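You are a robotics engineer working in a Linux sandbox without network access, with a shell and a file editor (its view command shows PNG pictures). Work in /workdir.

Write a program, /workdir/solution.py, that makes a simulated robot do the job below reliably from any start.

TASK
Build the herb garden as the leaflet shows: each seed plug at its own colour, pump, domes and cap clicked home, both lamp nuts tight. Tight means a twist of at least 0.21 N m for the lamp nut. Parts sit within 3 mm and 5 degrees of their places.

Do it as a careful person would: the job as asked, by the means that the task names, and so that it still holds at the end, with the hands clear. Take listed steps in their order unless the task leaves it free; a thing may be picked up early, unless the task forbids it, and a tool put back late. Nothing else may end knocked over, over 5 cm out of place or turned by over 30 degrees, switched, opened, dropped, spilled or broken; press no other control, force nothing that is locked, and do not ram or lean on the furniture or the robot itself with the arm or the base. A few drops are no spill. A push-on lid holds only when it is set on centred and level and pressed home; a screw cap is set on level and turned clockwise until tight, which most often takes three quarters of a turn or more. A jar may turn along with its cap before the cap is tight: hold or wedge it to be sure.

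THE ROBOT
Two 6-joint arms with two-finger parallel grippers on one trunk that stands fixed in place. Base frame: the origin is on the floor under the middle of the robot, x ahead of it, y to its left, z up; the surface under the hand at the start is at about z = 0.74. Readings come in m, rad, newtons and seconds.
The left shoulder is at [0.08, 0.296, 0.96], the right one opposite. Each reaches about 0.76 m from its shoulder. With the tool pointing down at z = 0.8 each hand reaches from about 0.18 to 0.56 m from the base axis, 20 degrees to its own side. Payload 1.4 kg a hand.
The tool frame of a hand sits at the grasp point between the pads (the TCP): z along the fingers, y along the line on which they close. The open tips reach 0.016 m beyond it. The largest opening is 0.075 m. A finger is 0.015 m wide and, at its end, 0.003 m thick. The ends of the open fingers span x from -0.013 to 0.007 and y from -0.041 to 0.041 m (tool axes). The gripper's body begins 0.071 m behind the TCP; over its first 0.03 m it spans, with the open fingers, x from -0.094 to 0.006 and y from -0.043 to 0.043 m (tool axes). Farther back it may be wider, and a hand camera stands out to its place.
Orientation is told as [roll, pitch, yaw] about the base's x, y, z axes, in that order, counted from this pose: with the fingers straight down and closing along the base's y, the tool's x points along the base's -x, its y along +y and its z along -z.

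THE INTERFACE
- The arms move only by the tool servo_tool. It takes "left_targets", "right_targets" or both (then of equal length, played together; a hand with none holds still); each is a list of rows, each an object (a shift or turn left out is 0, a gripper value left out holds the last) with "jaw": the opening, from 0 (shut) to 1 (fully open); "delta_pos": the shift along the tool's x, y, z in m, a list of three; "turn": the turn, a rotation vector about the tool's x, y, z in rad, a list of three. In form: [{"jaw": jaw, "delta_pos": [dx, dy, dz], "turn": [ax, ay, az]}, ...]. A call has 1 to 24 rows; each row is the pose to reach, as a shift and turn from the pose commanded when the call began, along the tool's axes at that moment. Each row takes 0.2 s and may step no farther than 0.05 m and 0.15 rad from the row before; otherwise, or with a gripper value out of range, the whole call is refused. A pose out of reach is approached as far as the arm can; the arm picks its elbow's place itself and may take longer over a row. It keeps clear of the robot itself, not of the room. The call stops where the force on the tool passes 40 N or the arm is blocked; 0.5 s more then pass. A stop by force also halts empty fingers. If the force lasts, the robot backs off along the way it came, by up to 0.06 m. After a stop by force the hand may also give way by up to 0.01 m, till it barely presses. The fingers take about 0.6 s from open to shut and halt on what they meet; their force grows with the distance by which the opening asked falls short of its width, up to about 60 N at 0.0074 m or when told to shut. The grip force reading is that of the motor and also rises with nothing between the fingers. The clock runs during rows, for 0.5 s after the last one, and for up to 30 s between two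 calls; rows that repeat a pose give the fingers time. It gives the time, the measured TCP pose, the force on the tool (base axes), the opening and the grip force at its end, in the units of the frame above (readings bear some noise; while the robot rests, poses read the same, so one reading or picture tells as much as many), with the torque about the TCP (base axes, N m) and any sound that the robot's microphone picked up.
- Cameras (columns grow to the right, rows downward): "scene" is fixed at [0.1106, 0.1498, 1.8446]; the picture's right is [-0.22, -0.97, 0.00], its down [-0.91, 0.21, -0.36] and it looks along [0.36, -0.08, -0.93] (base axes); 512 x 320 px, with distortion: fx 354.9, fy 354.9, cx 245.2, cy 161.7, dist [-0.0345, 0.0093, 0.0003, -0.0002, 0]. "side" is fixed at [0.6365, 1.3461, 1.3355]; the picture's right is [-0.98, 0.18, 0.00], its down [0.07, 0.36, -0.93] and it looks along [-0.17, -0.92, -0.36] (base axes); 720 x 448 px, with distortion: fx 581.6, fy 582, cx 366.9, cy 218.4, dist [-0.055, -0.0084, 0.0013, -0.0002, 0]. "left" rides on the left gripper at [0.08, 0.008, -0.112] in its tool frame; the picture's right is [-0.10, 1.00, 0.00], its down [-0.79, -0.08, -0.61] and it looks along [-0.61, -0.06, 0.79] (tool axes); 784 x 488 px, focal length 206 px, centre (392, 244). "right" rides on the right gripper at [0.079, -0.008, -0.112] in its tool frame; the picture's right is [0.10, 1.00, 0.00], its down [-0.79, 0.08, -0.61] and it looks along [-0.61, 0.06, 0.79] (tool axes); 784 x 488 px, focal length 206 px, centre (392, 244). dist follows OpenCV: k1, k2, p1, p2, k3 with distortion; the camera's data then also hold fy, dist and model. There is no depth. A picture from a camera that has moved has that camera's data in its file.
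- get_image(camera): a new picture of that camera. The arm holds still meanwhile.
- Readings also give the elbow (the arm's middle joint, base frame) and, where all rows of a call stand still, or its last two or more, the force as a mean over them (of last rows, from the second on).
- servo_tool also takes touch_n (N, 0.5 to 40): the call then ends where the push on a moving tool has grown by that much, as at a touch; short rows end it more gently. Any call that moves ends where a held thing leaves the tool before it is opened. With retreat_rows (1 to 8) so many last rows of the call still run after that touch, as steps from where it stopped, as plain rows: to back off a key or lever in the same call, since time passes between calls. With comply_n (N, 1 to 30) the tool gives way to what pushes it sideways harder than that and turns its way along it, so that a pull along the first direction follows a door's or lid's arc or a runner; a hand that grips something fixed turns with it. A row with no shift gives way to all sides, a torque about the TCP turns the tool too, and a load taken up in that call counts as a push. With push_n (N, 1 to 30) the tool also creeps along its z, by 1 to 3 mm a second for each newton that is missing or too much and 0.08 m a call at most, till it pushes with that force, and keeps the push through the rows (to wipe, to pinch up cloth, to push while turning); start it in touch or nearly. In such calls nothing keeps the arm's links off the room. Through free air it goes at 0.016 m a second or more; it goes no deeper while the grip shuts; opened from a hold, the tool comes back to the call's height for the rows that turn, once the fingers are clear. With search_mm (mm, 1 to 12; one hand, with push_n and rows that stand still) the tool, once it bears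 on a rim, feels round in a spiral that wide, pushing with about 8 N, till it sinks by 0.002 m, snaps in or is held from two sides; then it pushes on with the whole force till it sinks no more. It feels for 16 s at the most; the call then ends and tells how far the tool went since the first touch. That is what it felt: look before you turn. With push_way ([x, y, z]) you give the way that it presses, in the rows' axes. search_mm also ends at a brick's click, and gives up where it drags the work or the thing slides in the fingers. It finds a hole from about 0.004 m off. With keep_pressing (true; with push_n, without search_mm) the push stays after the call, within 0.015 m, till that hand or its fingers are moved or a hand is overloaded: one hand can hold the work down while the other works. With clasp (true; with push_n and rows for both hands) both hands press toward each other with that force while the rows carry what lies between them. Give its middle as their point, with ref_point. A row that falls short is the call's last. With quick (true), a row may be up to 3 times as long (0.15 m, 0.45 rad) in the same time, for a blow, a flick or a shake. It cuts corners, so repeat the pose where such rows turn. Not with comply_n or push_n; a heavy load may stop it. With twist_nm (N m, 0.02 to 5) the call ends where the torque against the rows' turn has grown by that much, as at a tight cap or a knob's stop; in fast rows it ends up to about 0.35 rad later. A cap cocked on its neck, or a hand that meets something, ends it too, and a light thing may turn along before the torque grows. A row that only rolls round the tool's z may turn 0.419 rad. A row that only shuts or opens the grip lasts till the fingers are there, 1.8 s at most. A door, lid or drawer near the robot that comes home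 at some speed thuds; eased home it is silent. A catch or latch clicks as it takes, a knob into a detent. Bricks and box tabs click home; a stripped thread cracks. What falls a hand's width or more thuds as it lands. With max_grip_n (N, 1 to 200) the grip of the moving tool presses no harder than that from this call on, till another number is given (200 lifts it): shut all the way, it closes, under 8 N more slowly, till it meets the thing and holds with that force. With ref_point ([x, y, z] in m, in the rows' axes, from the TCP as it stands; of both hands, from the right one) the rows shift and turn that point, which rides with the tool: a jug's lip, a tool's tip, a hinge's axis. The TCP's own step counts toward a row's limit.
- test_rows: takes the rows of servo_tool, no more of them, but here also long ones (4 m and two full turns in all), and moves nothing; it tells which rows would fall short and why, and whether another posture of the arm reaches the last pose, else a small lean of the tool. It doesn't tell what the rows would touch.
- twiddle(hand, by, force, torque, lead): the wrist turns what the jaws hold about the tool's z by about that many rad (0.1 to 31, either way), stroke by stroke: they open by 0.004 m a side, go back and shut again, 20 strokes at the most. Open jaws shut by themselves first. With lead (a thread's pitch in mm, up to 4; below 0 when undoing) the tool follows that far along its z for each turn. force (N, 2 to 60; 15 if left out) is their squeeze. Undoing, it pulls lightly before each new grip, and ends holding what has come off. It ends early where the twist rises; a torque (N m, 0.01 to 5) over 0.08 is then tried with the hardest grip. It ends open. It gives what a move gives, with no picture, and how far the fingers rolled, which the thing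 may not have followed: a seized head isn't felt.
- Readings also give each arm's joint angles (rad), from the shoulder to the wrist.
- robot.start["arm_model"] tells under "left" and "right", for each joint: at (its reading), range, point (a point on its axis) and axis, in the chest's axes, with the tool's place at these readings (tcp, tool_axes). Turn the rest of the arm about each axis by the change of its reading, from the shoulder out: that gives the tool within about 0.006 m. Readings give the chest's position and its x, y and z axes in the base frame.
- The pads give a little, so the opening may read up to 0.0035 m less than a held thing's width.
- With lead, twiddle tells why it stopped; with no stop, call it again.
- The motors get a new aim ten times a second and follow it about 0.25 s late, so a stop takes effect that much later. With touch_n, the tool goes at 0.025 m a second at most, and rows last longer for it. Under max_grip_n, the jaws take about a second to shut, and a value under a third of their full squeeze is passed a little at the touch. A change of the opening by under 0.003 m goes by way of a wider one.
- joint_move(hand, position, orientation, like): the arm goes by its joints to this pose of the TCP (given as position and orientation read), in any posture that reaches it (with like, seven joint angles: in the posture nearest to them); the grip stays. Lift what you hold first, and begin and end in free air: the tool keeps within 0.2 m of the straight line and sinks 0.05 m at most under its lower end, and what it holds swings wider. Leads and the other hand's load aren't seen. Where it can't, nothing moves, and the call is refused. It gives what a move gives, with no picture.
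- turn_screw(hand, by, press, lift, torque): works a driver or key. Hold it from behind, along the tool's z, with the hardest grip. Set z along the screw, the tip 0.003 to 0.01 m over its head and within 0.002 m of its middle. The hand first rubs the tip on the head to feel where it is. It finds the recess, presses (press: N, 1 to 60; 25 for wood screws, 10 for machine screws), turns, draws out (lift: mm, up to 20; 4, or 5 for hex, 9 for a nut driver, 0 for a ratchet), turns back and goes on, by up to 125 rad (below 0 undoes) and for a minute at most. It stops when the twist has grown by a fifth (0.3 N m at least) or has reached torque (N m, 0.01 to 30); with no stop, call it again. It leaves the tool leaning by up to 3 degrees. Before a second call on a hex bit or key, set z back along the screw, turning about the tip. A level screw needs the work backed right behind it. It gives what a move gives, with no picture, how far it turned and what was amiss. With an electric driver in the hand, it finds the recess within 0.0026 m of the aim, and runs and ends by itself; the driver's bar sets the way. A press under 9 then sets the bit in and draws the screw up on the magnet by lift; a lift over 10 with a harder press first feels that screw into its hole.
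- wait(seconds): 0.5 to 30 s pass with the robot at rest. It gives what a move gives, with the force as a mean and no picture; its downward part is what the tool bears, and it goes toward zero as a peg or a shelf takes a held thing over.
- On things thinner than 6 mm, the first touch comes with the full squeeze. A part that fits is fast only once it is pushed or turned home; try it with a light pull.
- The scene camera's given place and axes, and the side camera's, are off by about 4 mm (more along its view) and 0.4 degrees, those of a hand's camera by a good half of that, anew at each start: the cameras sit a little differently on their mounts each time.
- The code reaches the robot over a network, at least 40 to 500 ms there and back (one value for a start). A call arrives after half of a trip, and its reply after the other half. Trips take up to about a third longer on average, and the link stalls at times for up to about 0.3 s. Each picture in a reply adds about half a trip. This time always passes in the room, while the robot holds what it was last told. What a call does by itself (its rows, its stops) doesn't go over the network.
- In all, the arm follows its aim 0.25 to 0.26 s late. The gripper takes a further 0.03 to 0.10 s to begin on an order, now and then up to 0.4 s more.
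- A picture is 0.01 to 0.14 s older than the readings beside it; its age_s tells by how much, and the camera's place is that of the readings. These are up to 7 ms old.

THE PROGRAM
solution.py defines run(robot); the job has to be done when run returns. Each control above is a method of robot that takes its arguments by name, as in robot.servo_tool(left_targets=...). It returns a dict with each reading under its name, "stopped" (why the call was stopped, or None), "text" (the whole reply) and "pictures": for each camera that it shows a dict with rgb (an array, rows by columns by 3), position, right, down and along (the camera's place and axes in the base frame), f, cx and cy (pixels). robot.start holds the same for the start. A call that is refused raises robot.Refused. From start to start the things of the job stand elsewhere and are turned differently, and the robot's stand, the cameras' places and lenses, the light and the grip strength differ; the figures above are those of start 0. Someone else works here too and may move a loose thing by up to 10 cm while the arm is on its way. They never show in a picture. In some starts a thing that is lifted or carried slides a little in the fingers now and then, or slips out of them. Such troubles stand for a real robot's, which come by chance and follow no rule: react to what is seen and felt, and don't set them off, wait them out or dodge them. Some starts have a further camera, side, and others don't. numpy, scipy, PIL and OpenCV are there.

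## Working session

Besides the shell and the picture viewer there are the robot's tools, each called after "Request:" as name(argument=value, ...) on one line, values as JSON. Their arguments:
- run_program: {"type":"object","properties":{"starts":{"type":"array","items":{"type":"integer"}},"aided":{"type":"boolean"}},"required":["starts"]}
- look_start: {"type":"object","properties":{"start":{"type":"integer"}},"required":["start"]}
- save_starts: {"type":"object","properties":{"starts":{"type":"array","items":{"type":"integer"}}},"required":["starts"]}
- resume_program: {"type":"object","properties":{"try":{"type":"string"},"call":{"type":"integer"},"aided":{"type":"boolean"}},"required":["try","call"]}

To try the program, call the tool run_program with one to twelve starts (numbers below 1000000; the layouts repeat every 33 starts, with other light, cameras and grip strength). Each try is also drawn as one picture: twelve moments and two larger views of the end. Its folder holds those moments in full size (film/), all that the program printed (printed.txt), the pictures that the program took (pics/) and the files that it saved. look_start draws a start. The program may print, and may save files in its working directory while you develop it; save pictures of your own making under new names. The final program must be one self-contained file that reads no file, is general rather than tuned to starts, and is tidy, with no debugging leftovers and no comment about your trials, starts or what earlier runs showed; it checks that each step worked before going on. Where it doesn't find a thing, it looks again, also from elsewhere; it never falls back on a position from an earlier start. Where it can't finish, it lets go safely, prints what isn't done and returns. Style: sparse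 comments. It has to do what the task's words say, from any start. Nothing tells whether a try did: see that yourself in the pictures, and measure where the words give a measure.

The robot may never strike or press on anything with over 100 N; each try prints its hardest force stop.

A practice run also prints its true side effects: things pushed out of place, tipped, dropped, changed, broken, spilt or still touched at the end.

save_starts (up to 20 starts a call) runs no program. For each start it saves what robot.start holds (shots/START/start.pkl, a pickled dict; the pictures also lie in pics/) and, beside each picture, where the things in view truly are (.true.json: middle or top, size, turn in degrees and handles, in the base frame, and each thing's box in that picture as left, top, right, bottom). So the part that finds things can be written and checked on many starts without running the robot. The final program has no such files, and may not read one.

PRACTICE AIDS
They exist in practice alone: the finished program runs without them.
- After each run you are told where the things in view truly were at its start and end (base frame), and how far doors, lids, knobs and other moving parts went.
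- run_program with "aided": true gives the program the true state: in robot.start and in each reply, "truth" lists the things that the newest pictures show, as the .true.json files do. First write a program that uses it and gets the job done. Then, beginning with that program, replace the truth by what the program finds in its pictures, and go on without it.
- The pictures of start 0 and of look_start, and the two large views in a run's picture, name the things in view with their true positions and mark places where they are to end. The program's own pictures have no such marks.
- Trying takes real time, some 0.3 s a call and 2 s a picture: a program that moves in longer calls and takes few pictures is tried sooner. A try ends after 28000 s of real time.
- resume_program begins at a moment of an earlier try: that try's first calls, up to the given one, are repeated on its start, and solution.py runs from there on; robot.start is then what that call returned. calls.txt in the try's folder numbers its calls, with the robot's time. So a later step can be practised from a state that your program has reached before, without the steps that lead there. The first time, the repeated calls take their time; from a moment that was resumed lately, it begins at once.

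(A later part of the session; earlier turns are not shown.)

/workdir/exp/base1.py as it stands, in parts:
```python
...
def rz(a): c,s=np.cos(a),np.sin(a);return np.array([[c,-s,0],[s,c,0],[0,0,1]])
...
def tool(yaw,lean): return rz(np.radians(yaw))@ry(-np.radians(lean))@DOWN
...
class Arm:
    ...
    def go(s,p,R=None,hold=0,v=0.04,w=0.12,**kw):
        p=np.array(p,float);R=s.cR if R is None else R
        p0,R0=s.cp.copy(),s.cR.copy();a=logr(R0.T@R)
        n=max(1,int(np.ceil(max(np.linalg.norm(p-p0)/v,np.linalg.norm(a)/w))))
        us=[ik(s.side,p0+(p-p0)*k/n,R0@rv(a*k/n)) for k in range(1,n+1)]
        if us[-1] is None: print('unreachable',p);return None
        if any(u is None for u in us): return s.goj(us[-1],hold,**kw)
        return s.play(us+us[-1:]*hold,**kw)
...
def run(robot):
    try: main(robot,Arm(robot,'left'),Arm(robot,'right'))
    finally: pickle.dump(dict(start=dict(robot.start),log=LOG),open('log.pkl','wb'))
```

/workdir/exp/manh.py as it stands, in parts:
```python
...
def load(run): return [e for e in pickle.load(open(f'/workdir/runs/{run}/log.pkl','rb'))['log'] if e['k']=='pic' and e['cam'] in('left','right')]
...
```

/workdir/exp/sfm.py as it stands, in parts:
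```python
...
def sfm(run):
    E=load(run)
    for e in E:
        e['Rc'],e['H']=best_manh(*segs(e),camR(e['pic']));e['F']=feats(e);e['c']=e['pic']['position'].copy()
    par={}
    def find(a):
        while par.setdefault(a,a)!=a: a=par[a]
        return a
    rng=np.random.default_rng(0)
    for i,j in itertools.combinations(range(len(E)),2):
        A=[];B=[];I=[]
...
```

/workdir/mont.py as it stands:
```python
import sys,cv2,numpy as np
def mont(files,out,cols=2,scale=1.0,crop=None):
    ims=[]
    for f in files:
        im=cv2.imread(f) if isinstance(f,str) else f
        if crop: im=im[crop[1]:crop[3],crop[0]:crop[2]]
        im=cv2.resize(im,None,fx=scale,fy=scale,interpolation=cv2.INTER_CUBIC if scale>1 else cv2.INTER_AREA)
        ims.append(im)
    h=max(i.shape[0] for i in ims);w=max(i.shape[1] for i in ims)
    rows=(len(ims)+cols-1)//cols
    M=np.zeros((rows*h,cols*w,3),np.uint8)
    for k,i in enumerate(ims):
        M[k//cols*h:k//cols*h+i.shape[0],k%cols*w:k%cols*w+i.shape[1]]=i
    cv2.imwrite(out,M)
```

Request:
run_program(starts=[17])

```text
start 17: the program ran to its end; ended at 29 s after 19 calls; force stops 0; side effects: none; picture: runs/010_start17/film.png
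truly, at the start (base frame, m): garden tank middle [0.638, 0.0, 0.775], turned -91.0 degrees; pod deck middle [0.627, 0.32, 0.751], turned 7.0 degrees; pod basket middle [0.466, 0.159, 0.764], turned 84.0 degrees; basil seed plug middle [0.47, -0.275, 0.776], turned -90.0 degrees; pod basket middle [0.353, 0.445, 0.764], turned -67.0 degrees; thyme seed plug middle [0.53, -0.275, 0.776], turned -90.0 degrees; pod basket middle [0.415, 0.316, 0.764], turned 48.0 degrees; dill seed plug middle [0.731, -0.297, 0.77], turned -65.0 degrees; pod basket middle [0.499, 0.459, 0.764], turned -117.0 degrees; chive seed plug middle [0.377, -0.187, 0.77], turned 32.0 degrees; lamp bar middle [0.362, 0.039, 0.748], turned -82.0 degrees; lamp post middle [0.519, -0.455, 0.835], turned -86.0 degrees; lamp post middle [0.602, -0.448, 0.835], turned -86.0 degrees; water pump middle [0.445, 0.1, 0.758], turned -90.0 degrees; pod dome middle [0.372, -0.407, 0.758], turned 143.0 degrees; pod dome middle [0.485, -0.36, 0.758], turned -125.0 degrees
truly, at the end (base frame, m): garden tank middle [0.616, 0.003, 0.775], turned -88.0 degrees; pod deck middle [0.627, 0.32, 0.751], turned 7.0 degrees; pod basket middle [0.466, 0.159, 0.764], turned 84.0 degrees; basil seed plug middle [0.47, -0.275, 0.776], turned -90.0 degrees; pod basket middle [0.353, 0.445, 0.764], turned -67.0 degrees; thyme seed plug middle [0.53, -0.275, 0.776], turned -90.0 degrees; pod basket middle [0.415, 0.316, 0.764], turned 48.0 degrees; dill seed plug middle [0.731, -0.297, 0.77], turned -65.0 degrees; pod basket middle [0.499, 0.459, 0.764], turned -117.0 degrees; chive seed plug middle [0.377, -0.187, 0.77], turned 32.0 degrees; lamp bar middle [0.362, 0.039, 0.748], turned -82.0 degrees; lamp post middle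 [0.519, -0.455, 0.835], turned -86.0 degrees; lamp post middle [0.602, -0.448, 0.835], turned -86.0 degrees; water pump middle [0.445, 0.1, 0.758], turned -90.0 degrees; pod dome middle [0.372, -0.407, 0.758], turned 143.0 degrees; pod dome middle [0.485, -0.36, 0.758], turned -125.0 degrees
[0.6069 0.0027 0.8072] [-11. -18.  19.  12.   4.   6.] [ 9.5 -4.3  0.5] [ 0.07  0.13 -0.05] 0.0
[0.6045 0.0033 0.8103] [-15. -20.  16.  46.  -2.  13.] [10.2 -4.4 -1.1] [ 0.03  0.11 -0.05] 0.0
[0.5999 0.0039 0.8143] [-18. -17.  15.  65. -10.  14.] [11.9 -3.5 -1.1] [ 0.04  0.1  -0.08] 0.0
[0.5937 0.0044 0.8197] [-21. -12.  22.  67. -14.  16.] [11.4 -3.9 -0.5] [-0.03  0.1  -0.06] 0.0
[0.5909 0.0044 0.8215] [-24. -20.  27.  95. -21.  18.] [12.2 -2.6 -1.7] [-0.01  0.03 -0.09] 0.0
[0.5839 0.0049 0.8242] [-28. -19.  30. 102. -26.  19.] [12.2 -3.2 -2. ] [-0.02  0.08 -0.09] 0.0
[0.5758 0.0046 0.827 ] [-29. -16.  31. 106. -33.  18.] [10.6 -1.9 -1.9] [-0.09 -0.04 -0.06] 0.0
[0.5678 0.0046 0.8294] [-29. -14.  34. 107. -39.  20.] [12.3 -2.9 -0.7] [ 0.01 -0.01 -0.06] 0.0
[0.5601 0.0042 0.832 ] [-31. -13.  34. 112. -41.  19.] [12.  -2.7 -1.6] [ 0.   -0.03 -0.06] 0.0
[ 0.543  -0.0041  0.8373] [-15.   4.  31.  98. -36.  13.] [ 6.4 -2.1  2.5] [0.02 0.06 0.  ] 0.0
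[0.5026 0.0031 0.8028] [ -6. -22.  12.  -3.  -1.   7.] [ 5.3 -2.3 -0.5] [ 0.04 -0.01 -0.02] 0.0
[0.488  0.0056 0.7965] [ -7. -29.   6. -13.   5.   8.] [ 5.9 -3.8 -2.2] [ 0.04  0.06 -0.05] 0.0
```

```bash
cd /workdir; cat exp/base1.py > solution.py; cat >> solution.py <<'E'
def main(robot,L,R):
    def pr(A): print(A.p,((A.cu-A.u)*1e3).round(0),A.f)
    L.go([0.4,0.2,0.98],tool(-20,20),jaw=0.0)
    L.go([0.61,0.0,0.87],tool(-28,38));L.go([0.61,0.0,0.785],v=0.02)
    for k in range(1,8):
        r=L.go([0.61-0.02*k,0.003*k,0.785-0.002*k],tool(-28,38-4*k),v=0.005,hold=2);pr(L)
        if r['stopped']: break
    L.go(L.p+[0.01,0,0]);L.go(L.cp+[0,0,0.08]);L.go([0.36,0.25,0.95],tool(0,10))
E
```

```text
(no output)
```

Request:
run_program(starts=[17])

```text
start 17: the program ran to its end; ended at 23 s after 12 calls; force stops 0; side effects: none; picture: runs/011_start17/film.png
truly, at the start (base frame, m): garden tank middle [0.638, 0.0, 0.775], turned -91.0 degrees; pod deck middle [0.627, 0.32, 0.751], turned 7.0 degrees; pod basket middle [0.466, 0.159, 0.764], turned 84.0 degrees; basil seed plug middle [0.47, -0.275, 0.776], turned -90.0 degrees; pod basket middle [0.353, 0.445, 0.764], turned -67.0 degrees; thyme seed plug middle [0.53, -0.275, 0.776], turned -90.0 degrees; pod basket middle [0.415, 0.316, 0.764], turned 48.0 degrees; dill seed plug middle [0.731, -0.297, 0.77], turned -65.0 degrees; pod basket middle [0.499, 0.459, 0.764], turned -117.0 degrees; chive seed plug middle [0.377, -0.187, 0.77], turned 32.0 degrees; lamp bar middle [0.362, 0.039, 0.748], turned -82.0 degrees; lamp post middle [0.519, -0.455, 0.835], turned -86.0 degrees; lamp post middle [0.602, -0.448, 0.835], turned -86.0 degrees; water pump middle [0.445, 0.1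, 0.758], turned -90.0 degrees; pod dome middle [0.372, -0.407, 0.758], turned 143.0 degrees; pod dome middle [0.485, -0.36, 0.758], turned -125.0 degrees
truly, at the end (base frame, m): garden tank middle [0.552, 0.014, 0.775], turned -80.0 degrees; pod deck middle [0.627, 0.32, 0.751], turned 7.0 degrees; pod basket middle [0.444, 0.167, 0.765], turned 138.0 degrees; basil seed plug middle [0.47, -0.275, 0.776], turned -90.0 degrees; pod basket middle [0.353, 0.445, 0.764], turned -67.0 degrees; thyme seed plug middle [0.53, -0.275, 0.776], turned -90.0 degrees; pod basket middle [0.415, 0.316, 0.764], turned 48.0 degrees; dill seed plug middle [0.731, -0.297, 0.77], turned -65.0 degrees; pod basket middle [0.499, 0.459, 0.764], turned -117.0 degrees; chive seed plug middle [0.377, -0.187, 0.77], turned 32.0 degrees; lamp bar middle [0.362, 0.039, 0.748], turned -82.0 degrees; lamp post middle [0.519, -0.455, 0.835], turned -86.0 degrees; lamp post middle [0.602, -0.448, 0.835], turned -86.0 degrees; water pump middle [0.445, 0.1, 0.758], turned -90.0 degrees; pod dome middle [0.372, -0.407, 0.758], turned 143.0 degrees; pod dome middle [0.485, -0.36, 0.758], turned -125.0 degrees
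[0.6113 0.     0.7986] [-12.  -2.  31.  54.  -1.   8.] [ 8.4 -3.4  2.1]
[0.6083 0.0014 0.7999] [-22.  -5.  29. 128. -11.   6.] [12.5 -4.1 -0.5]
[0.5986 0.0037 0.8009] [-28.  -3.  26. 168. -21.  10.] [12.2 -3.7 -1.9]
[0.5804 0.0043 0.7998] [-25.   1.  32. 163. -23.  10.] [14.4 -5.   0.5]
[0.5663 0.004  0.7984] [-27.   4.  34. 182. -28.  10.] [10.7 -2.5  0.1]
[0.5447 0.0051 0.7955] [-23.   9.  37. 170. -30.  12.] [ 8.5 -1.7  1.4]
[0.5252 0.0042 0.7946] [-20.  19.  34. 173. -32.   6.] [11.8 -5.   3.4]
unreachable [0.5352 0.0042 0.7946]
```

```bash
cd /workdir
cd exp; python3 - <<'E'
s=open('sfm.py').read()
s=s.replace("E=load(run)\n","E=sum([load(r) for r in run.split('+')],[]);run=run.split('+')[0]\n")
open('sfm.py','w').write(s)
E
python3 sfm.py 008_start10+006_start10 | head -2
```

```text
4059 pts 25968 obs med 0.0006545660287100837
[430, 354, 285, 315, 46, 327, 292, 360, 252, 239, 173, 125, 331, 171, 137, 303, 294, 163, 222, 314, 188, 405, 267, 163, 187, 237, 193, 259, 262, 20, 385, 126, 123, 304, 158, 164, 138, 117, 16, 565, 169, 308, 169, 405, 387, 152, 350, 201, 204, 296, 294, 219, 283, 247, 368, 263, 148, 185, 181, 380, 293, 267, 114, 320, 324, 230, 117, 350, 326, 265, 211, 430, 106, 252, 385, 257, 336, 149, 219, 279, 419, 225, 476, 468, 334, 367, 285, 430, 403, 299]
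```

```bash
cd /workdir/exp; cat > ortho.py <<'E'
from manh import *
sys.path.insert(0,'..')
from mont import mont
O,X=pickle.load(open('../runs/008_start10/sfm.pkl','rb'))
def proj(o,P):
    v=(P-o['c'])@o['Rc'];return v[...,:2]/v[...,2:]*206.5+[391.5,243.5]
def ortho(i,c,ex,ey,w,h,s=0.0002,grid=0.01):
    o=O[i];a,b=np.meshgrid(np.arange(-w/2,w/2,s),np.arange(-h/2,h/2,s));P=np.array(c)+a[...,None]*ex+b[...,None]*ey
    im=cv2.remap(o['rgb'][...,::-1],proj(o,P).astype(np.float32),None,cv2.INTER_CUBIC);im=(255*(im/255.)**0.75).astype(np.uint8)
    for x in np.arange(-30,31)*grid:
        for y in np.arange(-30,31)*grid: cv2.circle(im,(int((x+w/2)/s),int((y+h/2)/s)),3 if x==y==0 else 1,(0,0,255),-1)
    return im
def elev(i,c,w=0.08,h=0.08):
    d=np.array(c)-O[i]['c'];d[2]=0;d/=np.linalg.norm(d);return ortho(i,c,np.cross(d,[0,0,1]),np.array([0,0,-1.]),w,h)
def top(i,c,yaw,w=0.08,h=0.08,s=0.0002):
    R=rz(np.radians(yaw));return ortho(i,c,R[:,0],-R[:,1],w,h,s)
if __name__=='__main__':
    mont([top(16,(0.547,0.045,0.81),-86,0.4,0.15,0.00025),top(5,(0.52,0.337,0.744),-8,0.4,0.14,0.00025),top(19,(0.358,0.02,0.756),-90,0.4,0.07,0.00025)],'../v/a.png',1)
E
python3 ortho.py
```

```text
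(no output)
```

View /workdir/v/a.png

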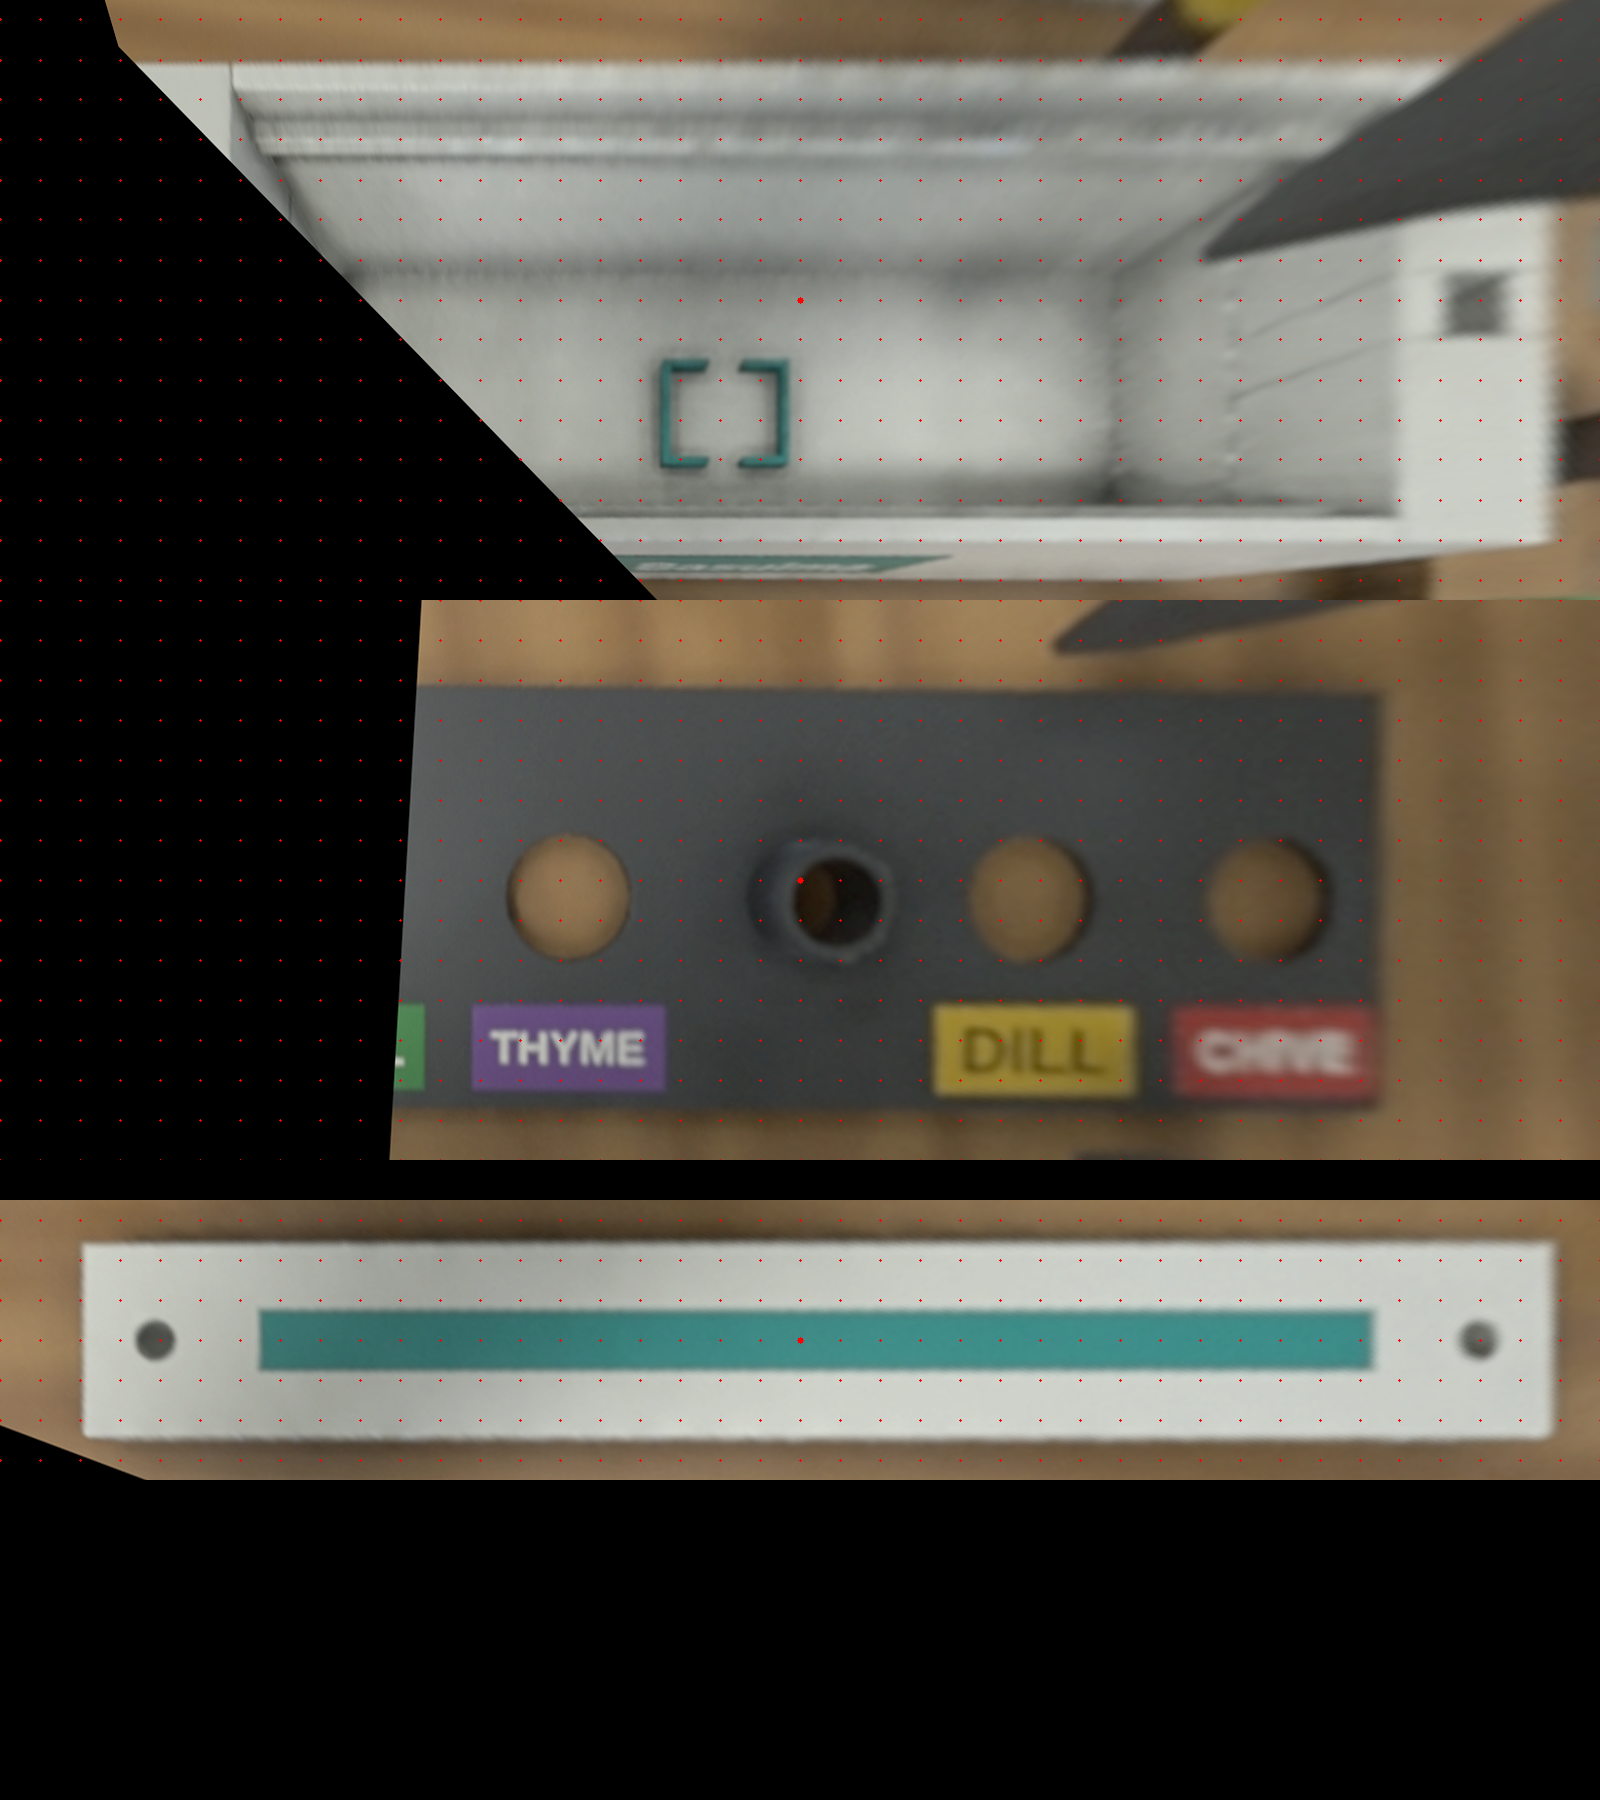

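```bash
cd /workdir/exp; python3 - <<'E'
from ortho import *
def onz(i,uv,z):
    o=O[i];r=o['Rc']@np.r_[(np.array(uv)-[391.5,243.5])/206.5,1];return o['c']+r*(z-o['c'][2])/r[2]
def m(x,y,col,row): return (783-(232+(x-col*496)/1.55),487-(208+(y-row*434)/1.55))
cap=onz(10,m(1251,630,2,1),0.76);n1=onz(10,m(1235,546,2,1),0.754);n2=onz(30,m(1636,708,3,1),0.752);print(cap,n1,n2)
print('rack',[onz(30,m(x,y,3,1),0.762) for x,y in((1765,711),(1759,636),(1755,539))])
f=lambda p,z:(p[0],p[1],z)
mont([elev(3,(0.384,0.509,0.77)),elev(3,(0.502,0.463,0.77)),elev(26,(0.409,-0.332,0.77)),elev(24,(0.383,-0.241,0.77)),elev(11,f(cap,0.75)),elev(11,f(n1,0.75)),elev(24,f(n2,0.75)),elev(29,(0.435,-0.414,0.9)),elev(6,(0.524,0.335,0.75)),elev(9,(0.433,0.162,0.76))],'../v/a.png',5)
mont([top(30,(0.51,-0.235,0.762),2,0.36,0.08,0.00025),top(28,(0.475,-0.42,0.748),-7,0.36,0.08,0.00025),top(16,(0.547,0.045,0.744),-86,0.36,0.06,0.00025),ortho(36,(0.489,0.04,0.775),rz(np.radians(-86))[:,0],np.array([0,0,-1.]),0.36,0.08,0.00025)],'../v/b.png',1)
E
```

```text
[0.4287 0.0496 0.76  ] [ 0.439  -0.0159  0.754 ] [ 0.4237 -0.1311  0.752 ]
rack [array([ 0.423 , -0.2379,  0.762 ]), array([ 0.4833, -0.2348,  0.762 ]), array([ 0.601 , -0.2332,  0.762 ])]
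```

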